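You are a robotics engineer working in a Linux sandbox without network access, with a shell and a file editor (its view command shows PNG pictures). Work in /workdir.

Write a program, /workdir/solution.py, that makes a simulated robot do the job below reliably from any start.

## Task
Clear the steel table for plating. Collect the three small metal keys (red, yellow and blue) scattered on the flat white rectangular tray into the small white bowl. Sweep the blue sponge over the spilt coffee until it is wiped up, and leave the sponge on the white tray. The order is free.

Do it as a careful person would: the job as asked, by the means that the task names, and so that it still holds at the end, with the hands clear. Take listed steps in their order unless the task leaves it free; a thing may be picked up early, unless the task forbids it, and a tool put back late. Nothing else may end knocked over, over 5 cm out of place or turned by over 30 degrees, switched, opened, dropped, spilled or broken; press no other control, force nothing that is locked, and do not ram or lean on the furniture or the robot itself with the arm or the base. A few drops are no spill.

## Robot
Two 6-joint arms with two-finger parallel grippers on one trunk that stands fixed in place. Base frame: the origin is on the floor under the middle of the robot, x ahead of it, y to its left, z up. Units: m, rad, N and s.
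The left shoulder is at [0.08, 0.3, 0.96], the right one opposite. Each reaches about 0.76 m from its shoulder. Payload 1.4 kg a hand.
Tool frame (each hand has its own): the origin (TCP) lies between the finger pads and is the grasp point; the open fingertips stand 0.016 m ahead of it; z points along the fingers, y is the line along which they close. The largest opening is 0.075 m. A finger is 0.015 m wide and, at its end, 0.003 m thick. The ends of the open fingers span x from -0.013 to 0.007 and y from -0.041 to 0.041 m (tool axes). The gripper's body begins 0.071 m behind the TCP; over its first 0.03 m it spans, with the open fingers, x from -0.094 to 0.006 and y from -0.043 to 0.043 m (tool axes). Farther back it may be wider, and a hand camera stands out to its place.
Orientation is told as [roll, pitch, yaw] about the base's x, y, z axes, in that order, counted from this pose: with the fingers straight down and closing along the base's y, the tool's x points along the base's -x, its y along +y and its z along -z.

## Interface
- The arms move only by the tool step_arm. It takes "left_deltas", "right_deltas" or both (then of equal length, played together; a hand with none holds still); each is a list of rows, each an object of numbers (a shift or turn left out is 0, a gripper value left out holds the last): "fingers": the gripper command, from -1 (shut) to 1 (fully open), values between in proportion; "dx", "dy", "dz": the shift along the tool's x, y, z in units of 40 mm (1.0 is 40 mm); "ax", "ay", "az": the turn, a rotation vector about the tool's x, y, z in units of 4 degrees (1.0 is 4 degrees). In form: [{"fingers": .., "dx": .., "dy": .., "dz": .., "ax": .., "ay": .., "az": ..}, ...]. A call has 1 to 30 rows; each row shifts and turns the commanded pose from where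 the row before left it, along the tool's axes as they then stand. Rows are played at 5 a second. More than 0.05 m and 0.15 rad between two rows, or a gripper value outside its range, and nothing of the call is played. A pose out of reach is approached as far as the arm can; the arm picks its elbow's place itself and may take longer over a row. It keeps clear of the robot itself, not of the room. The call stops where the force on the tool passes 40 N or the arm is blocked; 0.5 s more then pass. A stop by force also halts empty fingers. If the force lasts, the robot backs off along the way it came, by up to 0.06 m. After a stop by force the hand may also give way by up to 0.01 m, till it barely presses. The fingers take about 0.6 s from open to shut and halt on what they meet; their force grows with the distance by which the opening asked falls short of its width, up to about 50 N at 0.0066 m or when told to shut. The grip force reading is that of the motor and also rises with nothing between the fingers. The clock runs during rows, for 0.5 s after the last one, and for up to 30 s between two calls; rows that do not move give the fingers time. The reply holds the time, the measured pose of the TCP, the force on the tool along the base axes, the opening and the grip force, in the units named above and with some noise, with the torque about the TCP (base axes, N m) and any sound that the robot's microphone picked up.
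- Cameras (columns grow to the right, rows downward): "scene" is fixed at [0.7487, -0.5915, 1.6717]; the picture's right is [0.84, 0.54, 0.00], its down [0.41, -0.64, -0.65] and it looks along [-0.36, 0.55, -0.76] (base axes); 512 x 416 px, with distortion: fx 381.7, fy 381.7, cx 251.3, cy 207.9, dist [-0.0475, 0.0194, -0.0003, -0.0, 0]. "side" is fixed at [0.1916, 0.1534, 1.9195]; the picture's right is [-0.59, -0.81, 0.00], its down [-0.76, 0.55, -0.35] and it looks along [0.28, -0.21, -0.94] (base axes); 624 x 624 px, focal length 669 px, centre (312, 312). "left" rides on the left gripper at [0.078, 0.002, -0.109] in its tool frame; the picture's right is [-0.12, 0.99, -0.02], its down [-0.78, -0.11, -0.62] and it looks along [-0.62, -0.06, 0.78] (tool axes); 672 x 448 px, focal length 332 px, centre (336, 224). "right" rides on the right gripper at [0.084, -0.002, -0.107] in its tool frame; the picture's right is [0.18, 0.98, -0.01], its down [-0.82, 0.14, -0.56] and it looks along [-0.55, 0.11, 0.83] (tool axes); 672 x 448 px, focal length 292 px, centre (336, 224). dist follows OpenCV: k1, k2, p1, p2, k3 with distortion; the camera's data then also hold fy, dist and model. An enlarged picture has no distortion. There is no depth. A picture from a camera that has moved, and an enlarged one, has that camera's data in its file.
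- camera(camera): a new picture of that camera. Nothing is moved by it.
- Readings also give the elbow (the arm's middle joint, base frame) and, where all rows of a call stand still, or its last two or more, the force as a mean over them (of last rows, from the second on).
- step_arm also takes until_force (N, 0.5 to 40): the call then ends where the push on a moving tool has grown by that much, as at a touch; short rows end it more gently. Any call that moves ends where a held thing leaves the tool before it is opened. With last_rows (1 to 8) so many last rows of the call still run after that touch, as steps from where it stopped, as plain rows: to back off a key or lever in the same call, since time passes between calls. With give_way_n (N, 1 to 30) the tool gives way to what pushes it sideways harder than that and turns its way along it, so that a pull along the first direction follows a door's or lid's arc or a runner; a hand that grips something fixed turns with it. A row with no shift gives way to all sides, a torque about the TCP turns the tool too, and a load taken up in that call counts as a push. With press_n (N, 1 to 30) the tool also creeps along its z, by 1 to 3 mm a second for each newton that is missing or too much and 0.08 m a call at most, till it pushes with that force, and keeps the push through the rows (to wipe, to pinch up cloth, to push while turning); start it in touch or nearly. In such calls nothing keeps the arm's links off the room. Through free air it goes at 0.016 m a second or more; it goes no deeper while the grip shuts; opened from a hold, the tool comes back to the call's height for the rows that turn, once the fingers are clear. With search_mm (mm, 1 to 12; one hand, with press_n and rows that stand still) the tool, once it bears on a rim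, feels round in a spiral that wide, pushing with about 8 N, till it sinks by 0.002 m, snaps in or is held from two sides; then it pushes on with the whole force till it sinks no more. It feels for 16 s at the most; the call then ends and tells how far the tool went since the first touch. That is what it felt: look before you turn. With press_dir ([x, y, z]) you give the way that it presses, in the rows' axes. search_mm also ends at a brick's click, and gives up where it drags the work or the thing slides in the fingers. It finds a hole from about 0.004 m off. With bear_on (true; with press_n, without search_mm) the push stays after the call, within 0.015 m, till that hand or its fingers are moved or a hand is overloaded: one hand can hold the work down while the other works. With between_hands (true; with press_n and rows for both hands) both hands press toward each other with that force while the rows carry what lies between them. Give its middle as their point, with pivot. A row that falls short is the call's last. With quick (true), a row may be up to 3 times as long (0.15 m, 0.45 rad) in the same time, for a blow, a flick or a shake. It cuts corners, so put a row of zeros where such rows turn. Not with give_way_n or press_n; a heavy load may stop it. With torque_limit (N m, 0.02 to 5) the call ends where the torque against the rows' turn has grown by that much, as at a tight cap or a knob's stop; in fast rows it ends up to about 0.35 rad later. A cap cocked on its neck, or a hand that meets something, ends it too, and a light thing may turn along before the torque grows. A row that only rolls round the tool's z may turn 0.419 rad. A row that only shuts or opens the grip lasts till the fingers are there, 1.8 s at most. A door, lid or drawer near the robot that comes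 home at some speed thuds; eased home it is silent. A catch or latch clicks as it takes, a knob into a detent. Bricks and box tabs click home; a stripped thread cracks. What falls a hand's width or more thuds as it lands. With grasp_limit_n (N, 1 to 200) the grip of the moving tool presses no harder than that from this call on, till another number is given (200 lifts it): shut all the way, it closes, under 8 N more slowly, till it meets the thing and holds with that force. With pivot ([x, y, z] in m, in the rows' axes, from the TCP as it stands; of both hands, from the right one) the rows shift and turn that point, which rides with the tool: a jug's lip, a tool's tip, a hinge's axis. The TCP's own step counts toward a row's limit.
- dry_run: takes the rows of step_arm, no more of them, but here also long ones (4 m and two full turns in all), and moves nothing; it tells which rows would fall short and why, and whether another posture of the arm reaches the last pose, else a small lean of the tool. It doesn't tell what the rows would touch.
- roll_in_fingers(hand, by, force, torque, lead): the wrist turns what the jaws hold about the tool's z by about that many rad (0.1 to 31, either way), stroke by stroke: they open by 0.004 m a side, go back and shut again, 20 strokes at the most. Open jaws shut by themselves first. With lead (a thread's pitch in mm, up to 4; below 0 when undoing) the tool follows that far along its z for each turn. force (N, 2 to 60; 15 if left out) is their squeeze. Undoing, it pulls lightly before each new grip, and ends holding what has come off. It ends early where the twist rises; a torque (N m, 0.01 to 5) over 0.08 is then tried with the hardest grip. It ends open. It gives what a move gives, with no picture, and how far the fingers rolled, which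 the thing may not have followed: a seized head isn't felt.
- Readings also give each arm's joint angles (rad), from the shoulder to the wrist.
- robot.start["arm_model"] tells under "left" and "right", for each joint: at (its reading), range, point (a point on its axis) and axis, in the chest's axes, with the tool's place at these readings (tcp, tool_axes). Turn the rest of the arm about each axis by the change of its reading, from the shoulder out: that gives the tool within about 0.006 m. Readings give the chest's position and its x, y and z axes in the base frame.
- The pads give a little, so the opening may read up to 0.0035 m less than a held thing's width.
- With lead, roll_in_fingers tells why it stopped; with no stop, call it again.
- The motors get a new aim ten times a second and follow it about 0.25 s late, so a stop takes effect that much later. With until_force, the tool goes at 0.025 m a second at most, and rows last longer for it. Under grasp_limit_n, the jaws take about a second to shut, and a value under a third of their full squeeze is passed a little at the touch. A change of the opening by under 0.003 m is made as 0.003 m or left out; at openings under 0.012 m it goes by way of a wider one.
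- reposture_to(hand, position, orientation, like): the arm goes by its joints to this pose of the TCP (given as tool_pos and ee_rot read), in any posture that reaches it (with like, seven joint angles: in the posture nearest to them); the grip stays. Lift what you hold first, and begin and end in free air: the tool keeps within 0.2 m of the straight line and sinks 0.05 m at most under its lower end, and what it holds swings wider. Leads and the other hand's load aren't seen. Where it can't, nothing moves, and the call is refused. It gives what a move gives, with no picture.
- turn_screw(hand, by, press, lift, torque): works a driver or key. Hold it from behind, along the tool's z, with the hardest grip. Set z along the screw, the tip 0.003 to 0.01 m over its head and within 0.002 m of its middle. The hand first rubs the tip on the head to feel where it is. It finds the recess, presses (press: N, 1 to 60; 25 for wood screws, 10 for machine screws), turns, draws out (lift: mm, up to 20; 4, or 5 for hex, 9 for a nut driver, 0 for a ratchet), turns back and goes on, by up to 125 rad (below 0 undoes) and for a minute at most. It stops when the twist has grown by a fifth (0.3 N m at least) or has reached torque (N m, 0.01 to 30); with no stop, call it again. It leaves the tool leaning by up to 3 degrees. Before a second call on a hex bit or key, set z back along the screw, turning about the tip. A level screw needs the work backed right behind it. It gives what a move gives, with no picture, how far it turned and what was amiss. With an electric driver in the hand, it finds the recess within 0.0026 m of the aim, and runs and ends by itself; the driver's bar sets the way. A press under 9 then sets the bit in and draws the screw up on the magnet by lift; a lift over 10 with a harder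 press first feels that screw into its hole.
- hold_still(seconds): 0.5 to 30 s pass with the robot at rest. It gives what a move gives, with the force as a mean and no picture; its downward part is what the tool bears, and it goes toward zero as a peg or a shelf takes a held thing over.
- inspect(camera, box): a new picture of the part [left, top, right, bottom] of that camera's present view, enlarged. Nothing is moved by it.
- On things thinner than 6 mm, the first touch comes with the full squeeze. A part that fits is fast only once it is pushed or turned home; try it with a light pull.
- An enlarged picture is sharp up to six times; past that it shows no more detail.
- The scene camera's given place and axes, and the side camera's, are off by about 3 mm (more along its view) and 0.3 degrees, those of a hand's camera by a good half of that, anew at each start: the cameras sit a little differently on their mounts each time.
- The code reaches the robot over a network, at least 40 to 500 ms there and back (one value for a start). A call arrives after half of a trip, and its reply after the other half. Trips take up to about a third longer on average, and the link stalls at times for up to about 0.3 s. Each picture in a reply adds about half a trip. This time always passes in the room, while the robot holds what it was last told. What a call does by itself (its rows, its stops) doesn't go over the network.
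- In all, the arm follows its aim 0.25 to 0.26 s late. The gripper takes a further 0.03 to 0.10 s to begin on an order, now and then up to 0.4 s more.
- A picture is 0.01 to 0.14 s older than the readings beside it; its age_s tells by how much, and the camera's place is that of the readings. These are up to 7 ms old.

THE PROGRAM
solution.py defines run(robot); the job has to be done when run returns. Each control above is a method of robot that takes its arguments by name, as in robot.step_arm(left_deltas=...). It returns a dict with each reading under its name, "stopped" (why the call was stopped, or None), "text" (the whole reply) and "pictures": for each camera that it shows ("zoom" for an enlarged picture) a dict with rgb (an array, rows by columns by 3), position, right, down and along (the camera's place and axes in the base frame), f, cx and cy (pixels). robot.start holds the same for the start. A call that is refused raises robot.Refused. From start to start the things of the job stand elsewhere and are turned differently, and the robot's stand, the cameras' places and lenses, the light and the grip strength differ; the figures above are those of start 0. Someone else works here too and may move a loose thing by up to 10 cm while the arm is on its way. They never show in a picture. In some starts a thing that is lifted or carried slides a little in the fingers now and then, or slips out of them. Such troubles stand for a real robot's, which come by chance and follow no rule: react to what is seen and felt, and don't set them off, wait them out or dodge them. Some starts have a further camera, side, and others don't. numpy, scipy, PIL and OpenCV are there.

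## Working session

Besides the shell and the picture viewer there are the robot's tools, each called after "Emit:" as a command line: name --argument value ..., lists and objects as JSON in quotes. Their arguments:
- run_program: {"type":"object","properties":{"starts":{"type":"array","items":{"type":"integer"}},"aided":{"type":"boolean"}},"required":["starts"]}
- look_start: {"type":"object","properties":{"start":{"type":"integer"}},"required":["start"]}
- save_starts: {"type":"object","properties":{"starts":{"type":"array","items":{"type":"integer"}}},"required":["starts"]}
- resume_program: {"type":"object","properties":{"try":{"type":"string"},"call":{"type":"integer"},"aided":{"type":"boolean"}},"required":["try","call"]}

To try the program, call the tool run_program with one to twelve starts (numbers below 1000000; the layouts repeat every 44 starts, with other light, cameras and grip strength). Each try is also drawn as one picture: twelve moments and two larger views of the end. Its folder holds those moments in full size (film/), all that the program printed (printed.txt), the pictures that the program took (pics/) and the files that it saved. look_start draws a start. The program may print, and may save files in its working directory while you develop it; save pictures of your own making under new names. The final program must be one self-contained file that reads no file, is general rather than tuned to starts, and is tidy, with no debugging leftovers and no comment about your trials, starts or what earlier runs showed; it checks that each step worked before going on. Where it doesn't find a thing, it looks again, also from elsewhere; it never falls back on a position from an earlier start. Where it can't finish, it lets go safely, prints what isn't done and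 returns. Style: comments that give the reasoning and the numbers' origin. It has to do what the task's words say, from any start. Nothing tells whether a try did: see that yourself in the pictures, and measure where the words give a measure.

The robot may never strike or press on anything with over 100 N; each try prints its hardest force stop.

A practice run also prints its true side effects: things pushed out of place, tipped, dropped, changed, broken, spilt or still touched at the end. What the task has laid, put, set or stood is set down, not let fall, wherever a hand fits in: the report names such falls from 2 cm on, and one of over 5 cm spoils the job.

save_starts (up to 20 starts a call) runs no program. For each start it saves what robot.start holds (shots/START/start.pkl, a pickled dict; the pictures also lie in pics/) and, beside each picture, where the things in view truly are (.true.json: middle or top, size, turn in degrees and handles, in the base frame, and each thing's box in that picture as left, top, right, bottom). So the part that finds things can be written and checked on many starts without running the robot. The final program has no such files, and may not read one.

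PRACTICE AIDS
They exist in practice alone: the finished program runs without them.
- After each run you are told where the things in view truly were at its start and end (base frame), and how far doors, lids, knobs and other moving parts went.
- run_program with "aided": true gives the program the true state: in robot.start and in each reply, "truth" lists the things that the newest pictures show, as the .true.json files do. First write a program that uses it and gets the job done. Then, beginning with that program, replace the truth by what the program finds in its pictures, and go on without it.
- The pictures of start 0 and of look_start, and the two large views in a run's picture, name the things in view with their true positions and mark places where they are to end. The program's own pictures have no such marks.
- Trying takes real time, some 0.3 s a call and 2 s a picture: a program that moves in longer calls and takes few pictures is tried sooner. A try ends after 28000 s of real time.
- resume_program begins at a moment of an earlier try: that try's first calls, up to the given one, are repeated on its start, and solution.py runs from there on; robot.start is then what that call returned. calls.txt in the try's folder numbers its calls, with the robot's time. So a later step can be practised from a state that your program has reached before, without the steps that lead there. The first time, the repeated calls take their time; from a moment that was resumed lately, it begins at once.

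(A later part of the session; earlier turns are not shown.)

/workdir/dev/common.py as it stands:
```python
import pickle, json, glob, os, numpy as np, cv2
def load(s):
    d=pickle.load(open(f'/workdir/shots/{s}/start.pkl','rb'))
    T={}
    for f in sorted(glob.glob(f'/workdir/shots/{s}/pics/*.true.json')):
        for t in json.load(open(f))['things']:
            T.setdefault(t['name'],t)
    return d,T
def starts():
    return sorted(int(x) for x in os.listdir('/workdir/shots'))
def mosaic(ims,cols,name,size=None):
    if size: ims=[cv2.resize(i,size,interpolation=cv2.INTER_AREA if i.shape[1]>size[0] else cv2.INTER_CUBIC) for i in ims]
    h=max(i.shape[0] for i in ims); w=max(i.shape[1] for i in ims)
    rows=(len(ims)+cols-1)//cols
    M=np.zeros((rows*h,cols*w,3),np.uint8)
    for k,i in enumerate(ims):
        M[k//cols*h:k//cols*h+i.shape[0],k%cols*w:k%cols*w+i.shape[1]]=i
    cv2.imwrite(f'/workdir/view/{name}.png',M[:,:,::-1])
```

View /workdir/view/scenes0.png

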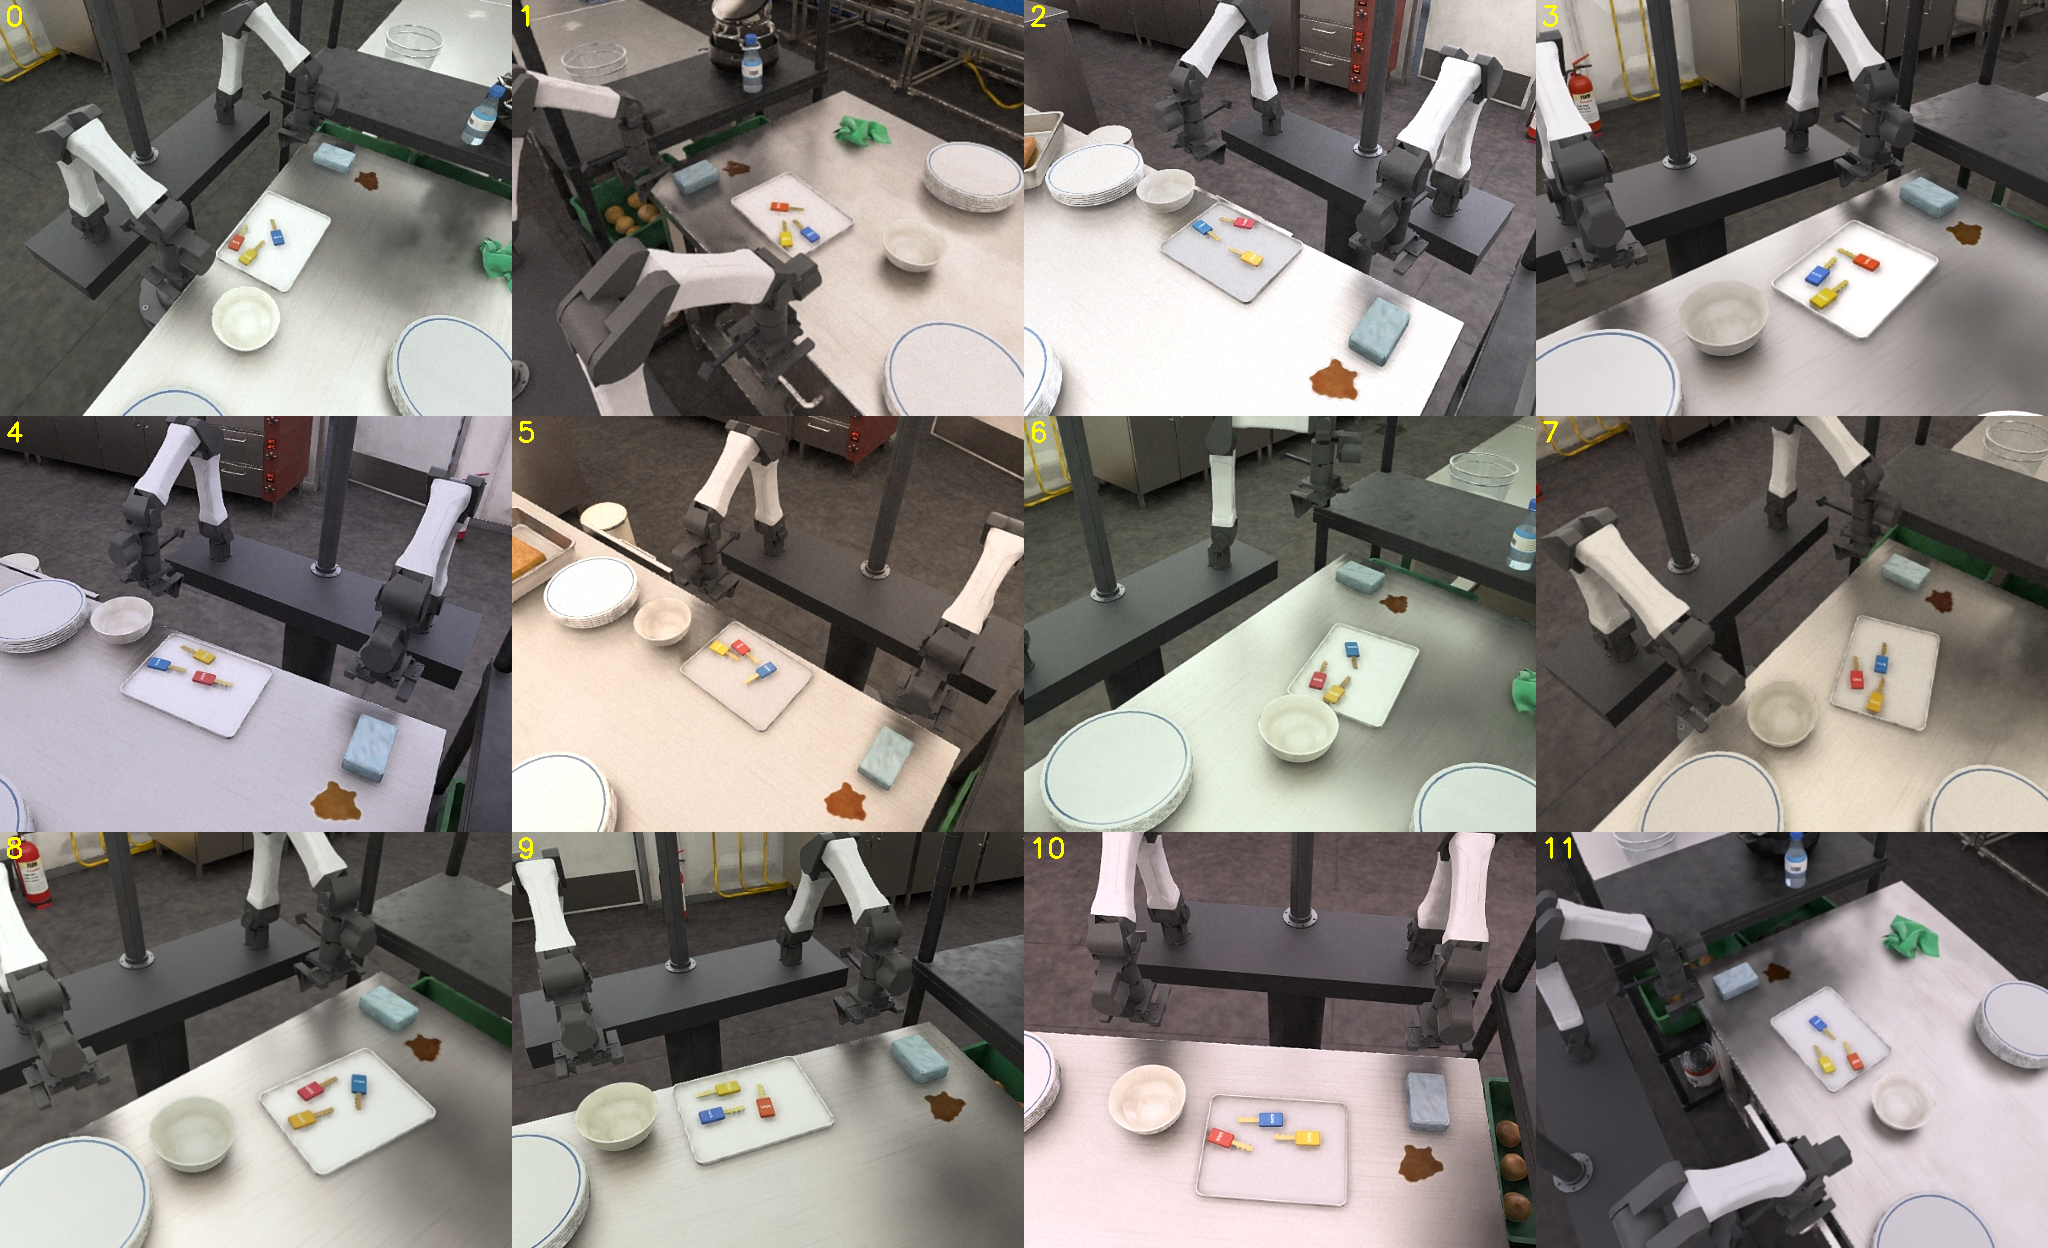

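View /workdir/view/scenes12.png

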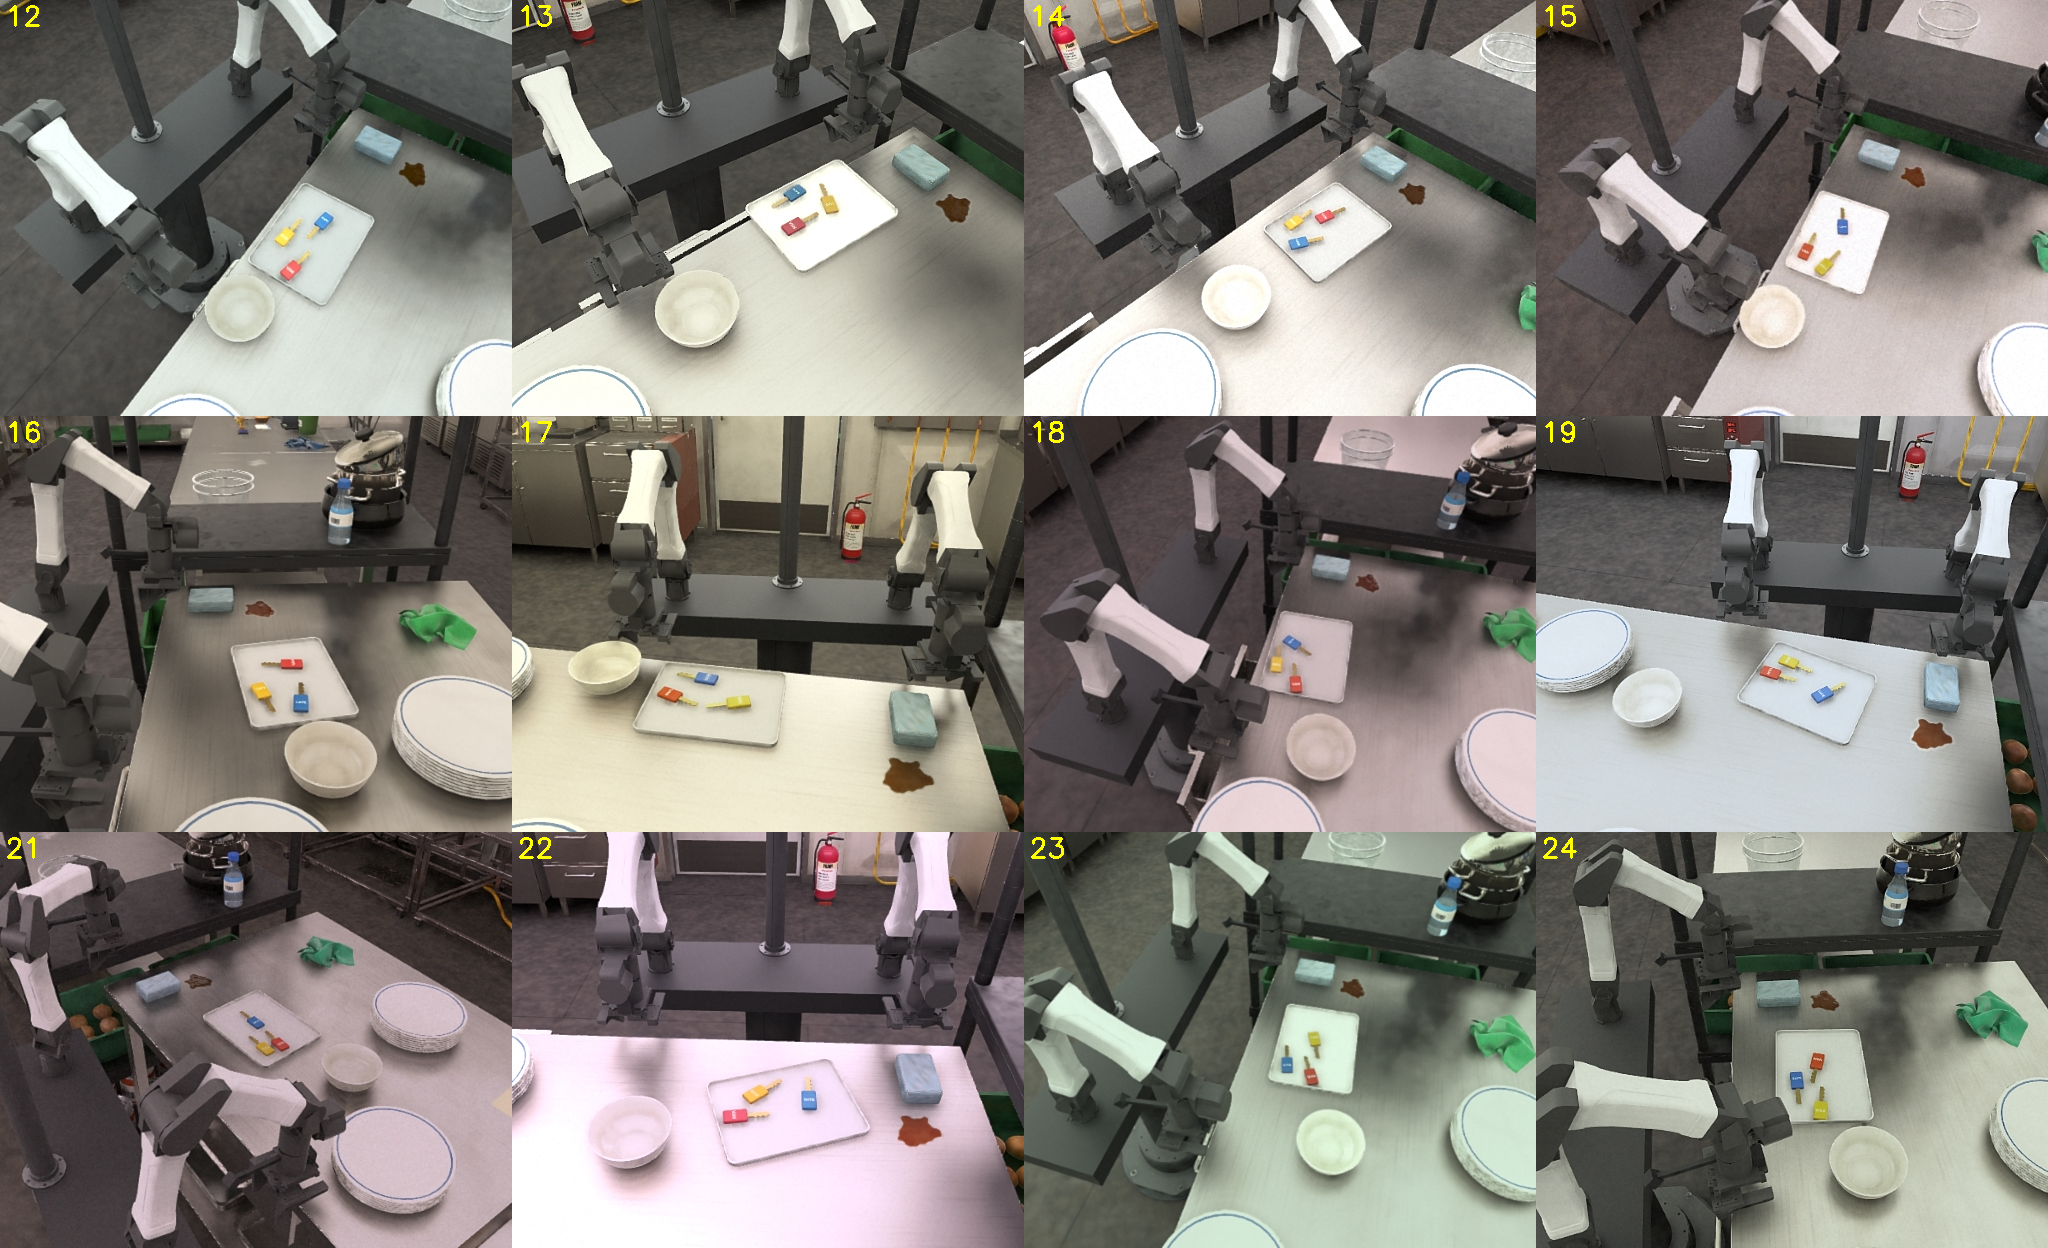

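View /workdir/view/scenes24.png

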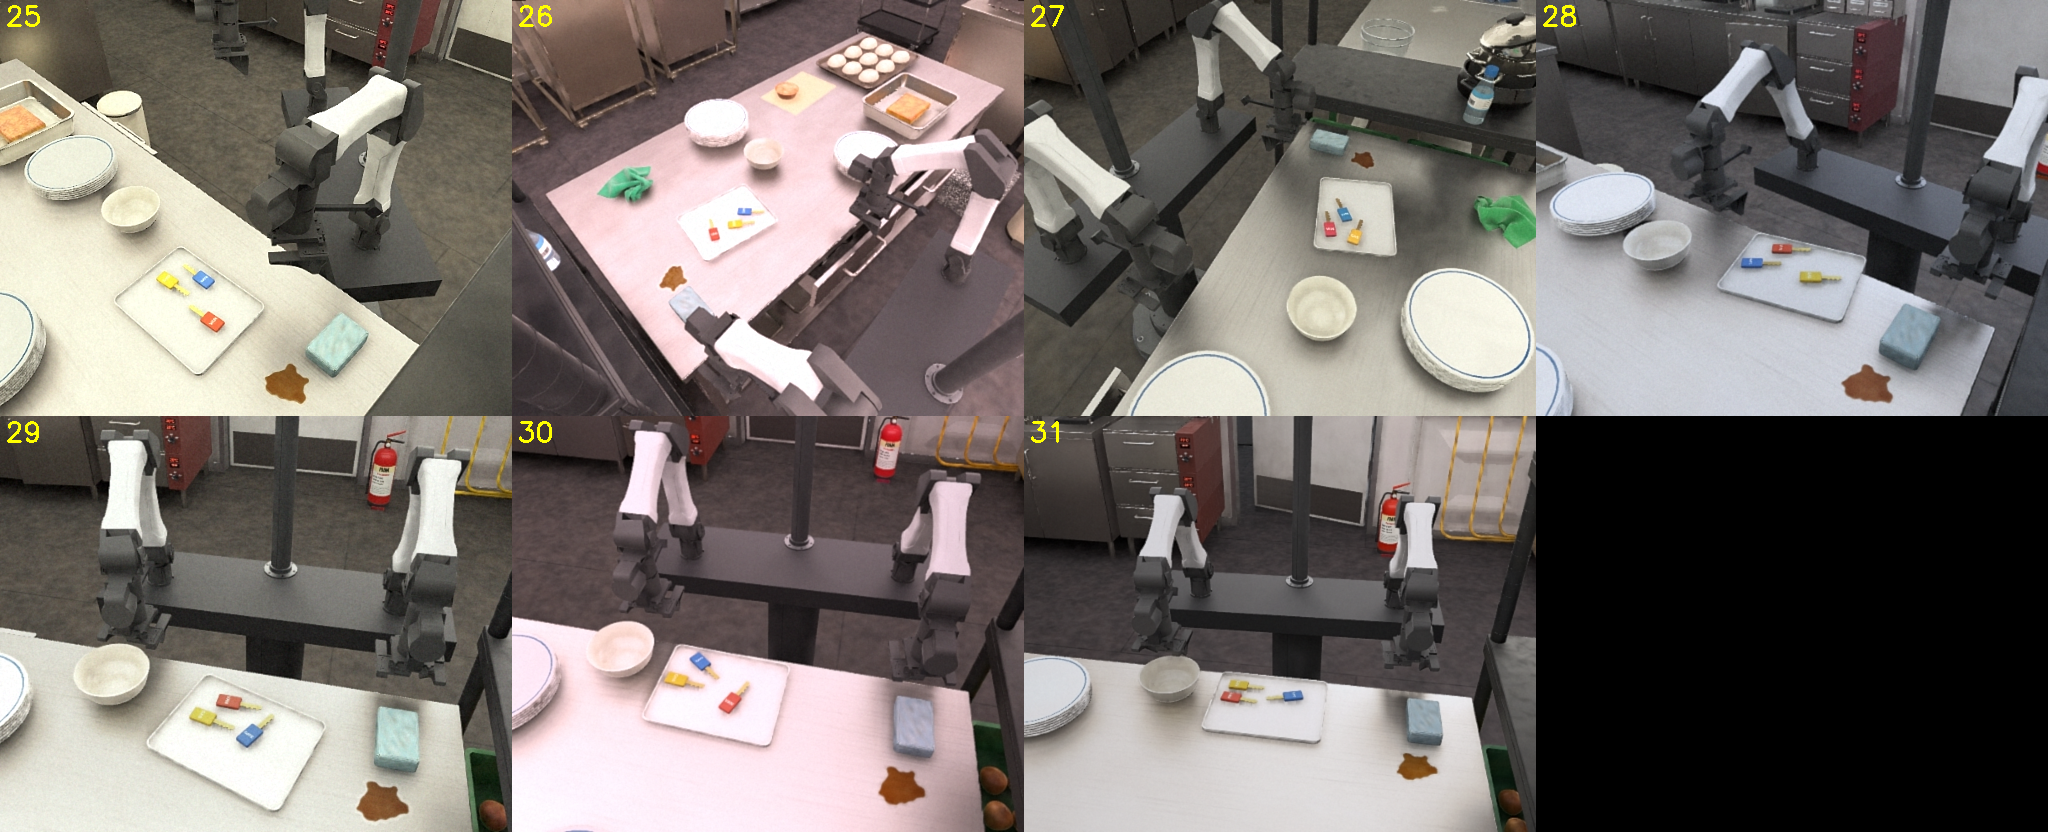

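```bash
ls /workdir /workdir/view
```

```text
/workdir:
dev
pics
shots
start0
view

/workdir/view:
scenes0.png
scenes12.png
scenes24.png
```

```bash
cd /workdir/dev && python3 -c "
from common import *
ims=[]
for s in starts():
    d,T=load(s)
    p=d['pictures']
    im=p['side']['rgb'].copy(); cv2.putText(im,str(s),(5,25),0,0.9,(255,255,0),2); ims.append(im)
mosaic([ims[i] for i in (1,2,6,9,16,18,19,20,24,25,26,30)],4,'sides',(500,500))
for s in starts():
    d,T=load(s)
    c=np.array(T['blue sponge']['corners']); e=c[0]-c[3]; e2=c[1]-c[0]
    print(s,d['right_tool_pos'],d['right_ee_rot'][2],'sp %.0f %.3f %.3f'%(np.degrees(np.arctan2(e[1],e[0])),np.linalg.norm(e),np.linalg.norm(e2)),T['blue sponge']['top_z'],T['flat white tray']['foot_top_z'][0],' | '.join(f\"{n[:3]} {t['centre'][:2]} {t.get('yaw','')}\" for n,t in sorted(T.items()) if 'key' in n), [ (t['now']) for n,t in T.items() if 'plating' in n])
"
```

```text
0 [0.3089, -0.2976, 0.8852] 0.01 sp 2 0.106 0.065 0.915 0.88 gas [0.458, -0.142] -7.0 | gat [0.472, -0.058] 45.0 | van [0.404, -0.122] 9.0 [0.0]
1 [0.3053, -0.3005, 0.8844] 0.002 sp -3 0.105 0.066 0.921 0.886 gas [0.58, -0.096] -38.0 | gat [0.622, -0.119] -6.0 | van [0.647, -0.034] -142.0 [0.0]
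2 [0.3071, -0.2997, 0.8841] 0.002 sp 5 0.106 0.066 0.91 0.876 gas [0.52, 0.056] -169.0 | gat [0.523, -0.061] -1.0 | van [0.458, -0.036] -154.0 [0.0556]
3 [0.3058, -0.3021, 0.8841] 0.0 sp 4 0.105 0.066 0.923 0.889 gas [0.601, 0.006] 12.0 | gat [0.545, 0.03] 22.0 | van [0.553, 0.103] 109.0 [0.0]
4 [0.3067, -0.3023, 0.8843] 0.0 sp 5 0.106 0.066 0.915 0.88 gas [0.463, -0.076] -179.0 | gat [0.528, -0.105] 15.0 | van [0.508, 0.001] 15.0 [0.0]
5 [0.3058, -0.3005, 0.8846] -0.002 sp 0 0.106 0.066 0.914 0.879 gas [0.473, -0.14] 2.0 | gat [0.475, -0.035] -107.0 | van [0.444, -0.1] -10.0 [0.0]
6 [0.2376, -0.464, 1.0347] -0.004 sp 3 0.106 0.066 0.923 0.888 gas [0.639, 0.098] 7.0 | gat [0.6, 0.199] -135.0 | van [0.585, 0.105] 25.0 [0.0]
7 [0.3064, -0.298, 0.8844] 0.012 sp -2 0.106 0.066 0.912 0.877 gas [0.616, -0.067] 14.0 | gat [0.577, 0.024] 22.0 | van [0.549, -0.045] 35.0 [0.0]
8 [0.3048, -0.2993, 0.8837] 0.003 sp 4 0.106 0.066 0.917 0.883 gas [0.626, 0.035] -10.0 | gat [0.629, 0.142] -133.0 | van [0.578, 0.09] 0.0 [0.0]
9 [0.3065, -0.3009, 0.8843] 0.0 sp -4 0.106 0.066 0.924 0.889 gas [0.51, -0.095] 175.0 | gat [0.567, -0.108] -5.0 | van [0.568, -0.025] 77.0 [0.0455]
10 [0.3069, -0.3029, 0.8842] 0.0 sp 2 0.105 0.066 0.908 0.873 gas [0.582, 0.053] -176.0 | gat [0.553, -0.018] -173.0 | van [0.602, -0.065] -14.0 [0.0]
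11 [0.3071, -0.299, 0.8841] 0.003 sp 2 0.106 0.066 0.915 0.88 gas [0.579, -0.04] -3.0 | gat [0.628, 0.035] -169.0 | van [0.645, -0.067] -8.0 [0.0354]
12 [0.3048, -0.3003, 0.8843] 0.01 sp 5 0.105 0.065 0.923 0.889 gas [0.485, -0.027] 0.0 | gat [0.531, 0.025] 177.0 | van [0.547, -0.085] -6.0 [0.0]
13 [0.3989, -0.2995, 0.8854] 0.011 sp 4 0.106 0.065 0.918 0.883 gas [0.464, 0.124] 70.0 | gat [0.419, 0.055] -173.0 | van [0.489, 0.04] 2.0 [0.0636]
14 [0.3058, -0.3001, 0.8843] 0.009 sp 0 0.105 0.066 0.909 0.874 gas [0.465, -0.023] -3.0 | gat [0.526, -0.062] -28.0 | van [0.511, 0.047] -15.0 [0.0]
15 [0.3063, -0.3024, 0.8844] 0.002 sp 1 0.106 0.065 0.92 0.886 gas [0.535, -0.107] -17.0 | gat [0.52, 0.023] 23.0 | van [0.471, -0.087] 1.0 [0.0]
16 [0.3066, -0.3024, 0.8847] -0.002 sp 4 0.106 0.066 0.907 0.872 gas [0.611, -0.065] -156.0 | gat [0.679, -0.06] -2.0 | van [0.645, 0.042] 91.0 [0.0]
17 [0.3061, -0.3026, 0.8843] 0.0 sp -5 0.105 0.066 0.909 0.875 gas [0.513, -0.102] -165.0 | gat [0.44, -0.175] 170.0 | van [0.504, -0.199] -22.0 [0.0]
18 [0.3063, -0.3012, 0.8843] 0.004 sp 1 0.106 0.065 0.924 0.889 gas [0.406, -0.072] 8.0 | gat [0.447, -0.021] -116.0 | van [0.462, -0.117] 18.0 [0.075]
19 [0.3063, -0.3002, 0.884] 0.009 sp -7 0.106 0.067 0.916 0.881 gas [0.495, -0.147] -23.0 | gat [0.564, -0.067] 37.0 | van [0.53, -0.184] -15.0 [0.0]
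21 [0.3085, -0.3003, 0.8848] 0.002 sp 6 0.107 0.066 0.925 0.89 gas [0.527, 0.091] 10.0 | gat [0.56, 0.193] 10.0 | van [0.571, 0.087] 5.0 [0.0, 0.0]
22 [0.3066, -0.2981, 0.8846] 0.009 sp -1 0.105 0.065 0.905 0.87 gas [0.518, -0.013] 40.0 | gat [0.523, 0.073] 90.0 | van [0.584, -0.043] 9.0 [0.0]
23 [0.3053, -0.2993, 0.8839] 0.002 sp 1 0.106 0.066 0.915 0.88 gas [0.552, 0.017] -160.0 | gat [0.491, -0.044] 15.0 | van [0.552, -0.064] 26.0 [0.0]
24 [0.2992, -0.2459, 0.8845] 0.0 sp -7 0.106 0.067 0.91 0.875 gas [0.53, -0.085] -16.0 | gat [0.49, -0.037] 174.0 | van [0.541, 0.01] 158.0 [0.0]
25 [0.3056, -0.3001, 1.0314] 0.009 sp 40 0.106 0.065 0.913 0.878 gas [0.518, 0.405] 48.0 | gat [0.468, 0.384] -136.0 | van [0.453, 0.491] -132.0 []
26 [0.3059, -0.3005, 0.8843] 0.009 sp -5 0.106 0.066 0.914 0.879 gas [0.635, -0.015] 141.0 | gat [0.646, -0.068] 130.0 | van [0.686, 0.059] -120.0 [0.0521]
27 [0.3059, -0.3004, 0.8846] 0.01 sp 4 0.106 0.065 0.909 0.875 gas [0.671, 0.058] 3.0 | gat [0.61, 0.113] 40.0 | van [0.597, 0.051] 31.0 [0.0]
28 [0.3981, -0.3004, 0.8853] 0.009 sp 3 0.105 0.066 0.924 0.889 gas [0.499, 0.055] 36.0 | gat [0.538, -0.07] 37.0 | van [0.461, -0.05] 35.0 [0.0]
29 [0.3001, -0.2461, 0.8847] 0.0 sp -2 0.105 0.066 0.923 0.889 gas [0.515, -0.039] -13.0 | gat [0.518, 0.043] 59.0 | van [0.468, -0.001] -2.0 [0.0]
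30 [0.3063, -0.302, 0.8843] 0.002 sp -2 0.106 0.066 0.923 0.889 gas [0.536, -0.172] -6.0 | gat [0.491, -0.14] -37.0 | van [0.554, -0.06] 65.0 [0.0]
31 [0.3984, -0.2993, 0.8855] 0.012 sp -3 0.105 0.066 0.911 0.876 gas [0.525, -0.077] -3.0 | gat [0.553, 0.015] -165.0 | van [0.571, -0.087] -7.0 [0.0]
```

View /workdir/view/sides.png

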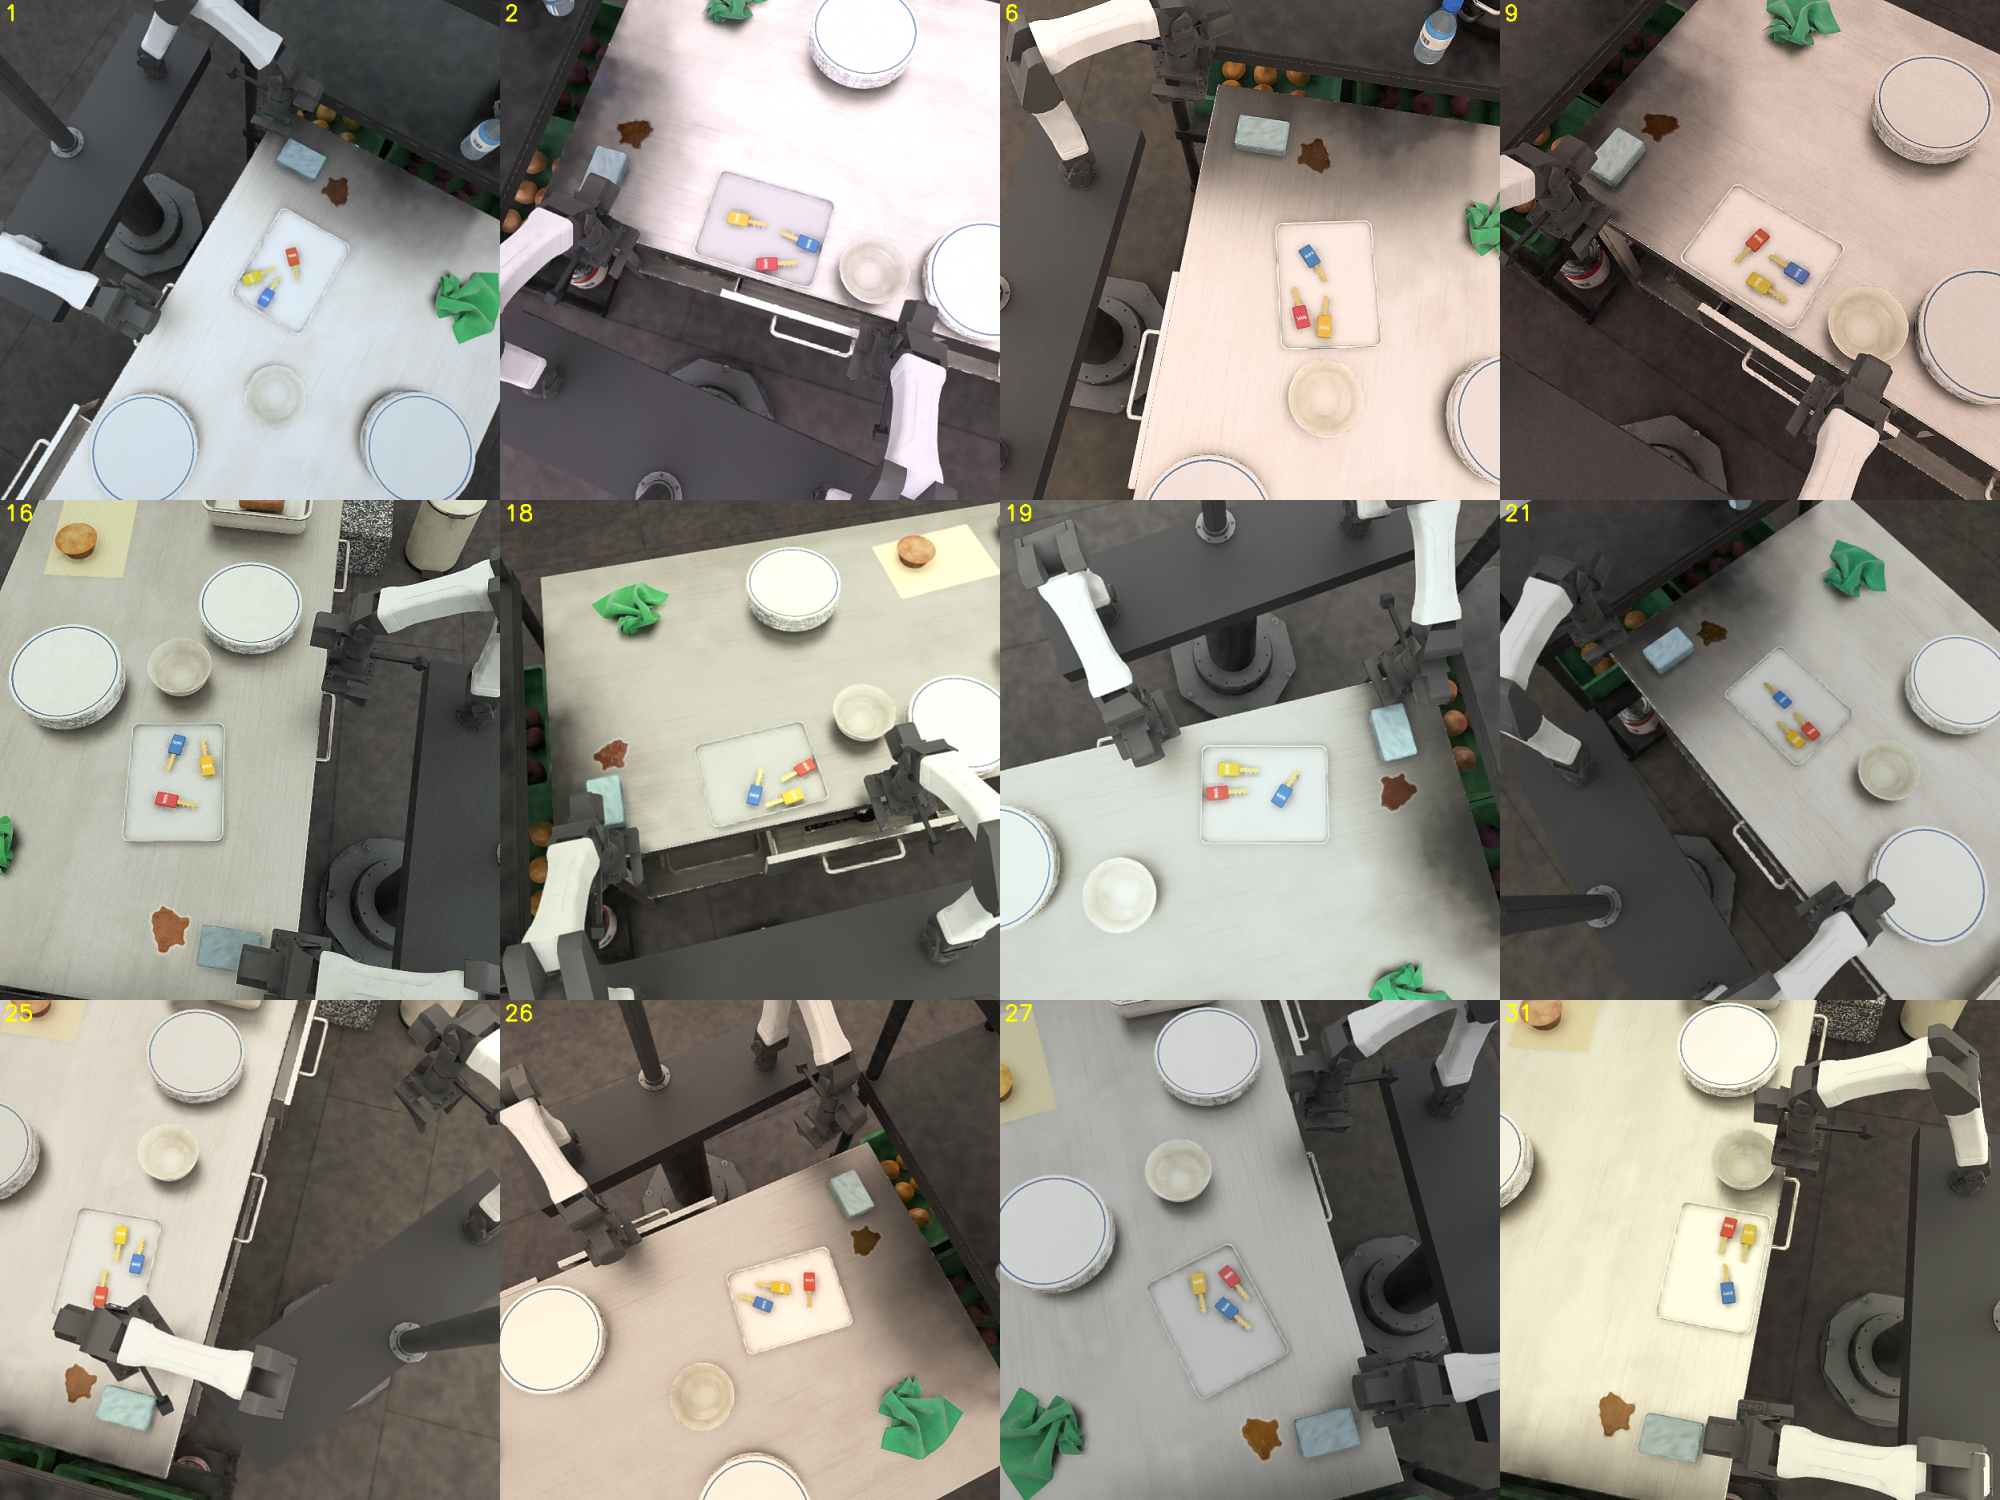

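```bash
cd /workdir && cat > dev/explib.py <<'E'
import numpy as np, cv2, pickle, time
from scipy.spatial.transform import Rotation as Rot
R0=np.diag([-1.,1.,-1.])
def rv(v): return Rot.from_rotvec(v).as_matrix()
def pose(r,h): return np.array(r[h+'_tool_pos']), Rot.from_euler('xyz',r[h+'_ee_rot']).as_matrix()@R0
def ori(az,tilt,roll=0,side=0):
    az,tilt,roll,side=np.radians([az,tilt,roll,side])
    return rv([0,0,az])@rv([0,-tilt,0])@rv([side,0,0])@rv([0,0,roll])@R0
class B:
    def __init__(s,robot):
        s.r=robot; s.last=robot.start; s.cmd={h:pose(s.last,h) for h in ('left','right')}; s.log=[('start',s.last,dict(s.cmd))]
    def rec(s,tag,r):
        s.log.append((tag,r,dict(s.cmd)))
        if 'left_tool_pos' in r: s.last=r
        return r
    def show(s,h,tag=''):
        r=s.last; p,R=pose(r,h); pc,Rc=s.cmd[h]
        print(tag,'t',r['time_s'],'p',p,'err',np.round((p-pc)*1e3,1),np.round(np.degrees(Rot.from_matrix(R@Rc.T).as_rotvec()),1),'F',r[h+'_ft_force'],'gap',r[h+'_finger_gap'],r[h+'_finger_force'],r['stopped'] or '')
    def go(s,h,p,R=None,step=0.025,fingers=None,rest=0,tag='go',**kw):
        p0,Ra=s.cmd[h]; p=np.array(p,float); R=Ra if R is None else R
        w=Rot.from_matrix(Ra.T@R).as_rotvec()
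        n=int(min(30-rest,max(1,np.ceil(np.linalg.norm(p-p0)/step),np.ceil(np.linalg.norm(w)/0.1))))
        rows=[]
        for i in range(n):
            d=(Ra@rv(w*i/n)).T@(p-p0)/n/0.04; a=np.degrees(w/n)/4
            row=dict(zip(('dx','dy','dz','ax','ay','az'),map(float,[*d,*a])))
            if fingers is not None: row['fingers']=fingers
            rows.append(row)
        rows+=[{'dx':0.0}]*rest
        s.cmd[h]=(p,R)
        r=s.rec(tag,s.r.step_arm(**{h+'_deltas':rows},**kw)); s.show(h,tag); return r
    def cam(s,c,tag='cam'): return s.rec(tag,s.r.camera(camera=c))
    def zoom(s,c,P,rad,tag='zoom'):
        k=s.r.start['pictures'][c]; d=np.array(P)-k['position']; z=d@k['along']
        u,v=k['cx']+k['f']*(d@k['right'])/z,k['cy']+k['f']*(d@k['down'])/z; a=k['f']*rad/z
        H,W=k['rgb'].shape[:2]
        return s.rec(tag,s.r.inspect(camera=c,box=[int(max(0,u-a)),int(max(0,v-a)),int(min(W,u+a)),int(min(H,v+a))]))
    def save(s): pickle.dump(s.log,open('log.pkl','wb'))
E
cat dev/explib.py > solution.py; cat >> solution.py <<'E'
def run(robot):
    b=B(robot)
    try:
        print(robot.start['truth'] if 'truth' in robot.start and False else type(robot.start.get('truth')))
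        r=b.zoom('side',[0.44,-0.11,0.885],0.09); print(r.keys(), r['text'], {k:v for k,v in r['pictures']['zoom'].items() if k!='rgb'}, r['pictures']['zoom']['rgb'].shape)
        r=b.zoom('scene',[0.44,-0.11,0.885],0.09); print(r['pictures']['zoom']['rgb'].shape)
        b.zoom('scene',[0.54,0.27,0.885],0.12); b.zoom('scene',[0.548,-0.312,0.91],0.1)
        r=b.go('right',[0.31,-0.3,1.03]); print(r.keys(), list(r['pictures']), r['text'])
        b.go('right',[0.31,-0.3,1.03]); b.go('right',[0.31,-0.3,1.03])
        b.go('left',[0.31,0.3,1.03])
        b.zoom('scene',[0.31,0.3,1.1],0.14)
        for P,o in [([0.42,-0.12,1.03],(25,0)),([0.44,-0.1,0.97],(25,10)),([0.44,-0.1,0.97],(25,30)),([0.48,-0.08,0.99],(28,45)),([0.46,-0.1,0.97],(25,20,-40)),([0.46,-0.1,0.97],(25,20,40)),([0.52,-0.05,1.05],(28,35)),([0.458,-0.155,0.93],(0,10))]:
            b.go('right',P,ori(*o),rest=2); b.cam('right')
        b.go('right',[0.45,-0.1,1.02],ori(30,30))
        b.zoom('scene',[0.42,-0.12,1.08],0.14); b.zoom('side',[0.42,-0.12,1.08],0.14)
        p=np.array([0.45,-0.1,1.02])
        for d in [(2,0,0)]*4+[(-2,0,0)]*4+[(0,2,0)]*4+[(0,-2,0)]*4+[(0,0,-2)]*6+[(0,0,2)]*6:
            p=p+np.array(d)*1e-3; b.go('right',p,tag='step%s'%(d,))
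        b.go('right',p,fingers=-1,rest=3); b.cam('right'); b.zoom('scene',[0.42,-0.12,1.08],0.14)
    finally: b.save()
E
```

```text
(no output)
```

Emit:
run_program --starts '[0]' --aided true

```text
start 0: the program ran to its end; ended at 61 s after 59 calls; force stops 0; side effects: none; picture: runs/003_start0/film.png
truly, at the start (base frame, m): van key middle [0.404, -0.122, 0.889], turned 9.0 degrees; soup bowl middle [0.548, -0.312, 0.908], turned -86.0 degrees; gas key middle [0.458, -0.142, 0.889], turned -7.0 degrees; gate key middle [0.472, -0.058, 0.889], turned 45.0 degrees; blue sponge middle [0.483, 0.273, 0.898]; flat white tray middle [0.481, -0.073, 0.886], turned 1.0 degrees; plating table left drawer middle [0.548, -0.255, 0.742], slid to 0.0 (shut 0.0, open 0.4); dinner plate middle [0.579, -0.596, 0.889], turned -34.0 degrees; dinner plate middle [0.579, -0.596, 0.895], turned -34.0 degrees; dinner plate middle [0.579, -0.596, 0.902], turned -34.0 degrees; dinner plate middle [0.579, -0.596, 0.908], turned -34.0 degrees; dinner plate middle [0.579, -0.596, 0.915], turned -34.0 degrees; dinner plate middle [0.579, -0.596, 0.921], turned -34.0 degrees; onion middle [0.358, 0.556, 0.545], turned -134.0 degrees
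truly, at the end (base frame, m): van key middle [0.404, -0.122, 0.889], turned 9.0 degrees; soup bowl middle [0.548, -0.312, 0.908], turned -86.0 degrees; gas key middle [0.458, -0.142, 0.889], turned -7.0 degrees; gate key middle [0.472, -0.058, 0.889], turned 45.0 degrees; blue sponge middle [0.483, 0.273, 0.898]; flat white tray middle [0.481, -0.073, 0.886], turned 1.0 degrees; plating table left drawer middle [0.548, -0.255, 0.742], slid to 0.0 (shut 0.0, open 0.4); dinner plate middle [0.579, -0.596, 0.921], turned -34.0 degrees; dinner plate middle [0.579, -0.596, 0.915], turned -34.0 degrees; dinner plate middle [0.579, -0.596, 0.908], turned -34.0 degrees; dinner plate middle [0.579, -0.596, 0.902], turned -34.0 degrees; dinner plate middle [0.579, -0.596, 0.895], turned -34.0 degrees; dinner plate middle [0.579, -0.596, 0.889], turned -34.0 degrees
truly, parts that move: plating table left drawer slides from 0 (shut) to 400 (open) mm: 0 at the start, 0 to 0 on the way, 0 at the end
, -1.2, 2.1] gap 0.075 0.0 
step(0, 2, 0) t 42.1 p [ 0.3811 -0.2241  1.0178] err [ -68.9 -130.1   -2.2] [  0.3  -0.4 -16.4] F [-1.0, -0.8, -0.8] gap 0.075 0.1 
step(0, 2, 0) t 43.1 p [ 0.3809 -0.2226  1.0179] err [ -69.1 -130.6   -2.1] [  0.4  -0.4 -16.5] F [-1.2, -1.3, -2.2] gap 0.075 0.0 
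step(0, -2, 0) t 44.0 p [ 0.3809 -0.2229  1.018 ] err [ -69.1 -128.9   -2. ] [  0.4  -0.4 -16.5] F [-1.2, -1.0, -1.8] gap 0.075 0.1 
step(0, -2, 0) t 44.9 p [ 0.3812 -0.224   1.0182] err [ -68.8 -128.    -1.8] [  0.4  -0.4 -16.7] F [1.2, 0.6, 0.2] gap 0.075 0.1 
step(0, -2, 0) t 45.9 p [ 0.3815 -0.225   1.0182] err [ -68.5 -127.    -1.8] [  0.3  -0.4 -16.6] F [2.0, 1.5, 1.0] gap 0.075 0.0 
step(0, -2, 0) t 46.9 p [ 0.3816 -0.2273  1.0181] err [ -68.4 -127.3   -1.9] [  0.1  -0.5 -16.8] F [3.4, 1.8, 1.7] gap 0.075 0.0 
step(0, 0, -2) t 47.8 p [ 0.3808 -0.2273  1.016 ] err [ -69.2 -127.3   -2. ] [  0.1  -0.3 -16.3] F [2.7, 2.1, 0.5] gap 0.075 0.1 
step(0, 0, -2) t 48.7 p [ 0.3806 -0.2281  1.014 ] err [ -69.4 -128.1   -2. ] [ -0.   -0.2 -16.5] F [3.6, 1.6, 1.1] gap 0.075 0.1 
step(0, 0, -2) t 49.6 p [ 0.3811 -0.2279  1.0123] err [ -68.9 -127.9   -1.7] [ -0.   -0.2 -16.4] F [4.1, 2.1, 1.5] gap 0.075 0.0 
step(0, 0, -2) t 50.6 p [ 0.3814 -0.2281  1.0105] err [ -68.6 -128.1   -1.5] [  0.   -0.3 -16.4] F [2.5, 1.8, 1.9] gap 0.075 0.1 
step(0, 0, -2) t 51.5 p [ 0.3803 -0.2284  1.0079] err [ -69.7 -128.4   -2.1] [ -0.1  -0.1 -16.4] F [2.0, 1.6, 2.2] gap 0.075 0.1 
step(0, 0, -2) t 52.4 p [ 0.3803 -0.2287  1.0062] err [ -69.7 -128.7   -1.8] [ -0.1  -0.1 -16.4] F [2.1, 1.2, 1.5] gap 0.075 0.1 
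step(0, 0, 2) t 53.4 p [ 0.3803 -0.2287  1.0061] err [ -69.7 -128.7   -3.9] [ -0.1  -0.1 -16.4] F [0.1, 0.6, -1.7] gap 0.075 0.0 
step(0, 0, 2) t 54.3 p [ 0.3804 -0.2289  1.0062] err [ -69.6 -128.9   -5.8] [ -0.1  -0.1 -16.4] F [0.1, 1.5, -2.0] gap 0.075 0.1 
step(0, 0, 2) t 55.3 p [ 0.3807 -0.2287  1.0083] err [ -69.3 -128.7   -5.7] [ -0.   -0.2 -16.4] F [-3.6, -0.2, -4.1] gap 0.075 0.1 
step(0, 0, 2) t 56.2 p [ 0.3805 -0.2285  1.0101] err [ -69.5 -128.5   -5.9] [ -0.   -0.2 -16.4] F [-1.1, 0.9, -3.0] gap 0.075 0.1 
step(0, 0, 2) t 57.2 p [ 0.3805 -0.2281  1.012 ] err [ -69.5 -128.1   -6. ] [  0.   -0.3 -16.4] F [-0.9, 0.0, -2.7] gap 0.075 0.0 
step(0, 0, 2) t 58.1 p [ 0.3807 -0.2282  1.0142] err [ -69.3 -128.2   -5.8] [  0.   -0.3 -16.4] F [-0.7, 0.0, -2.1] gap 0.075 0.0 
go t 60.2 p [ 0.3806 -0.2283  1.0147] err [ -69.4 -128.3   -5.3] [  0.   -0.3 -16.4] F [-0.9, -0.2, -2.6] gap 0.0 39.1
```

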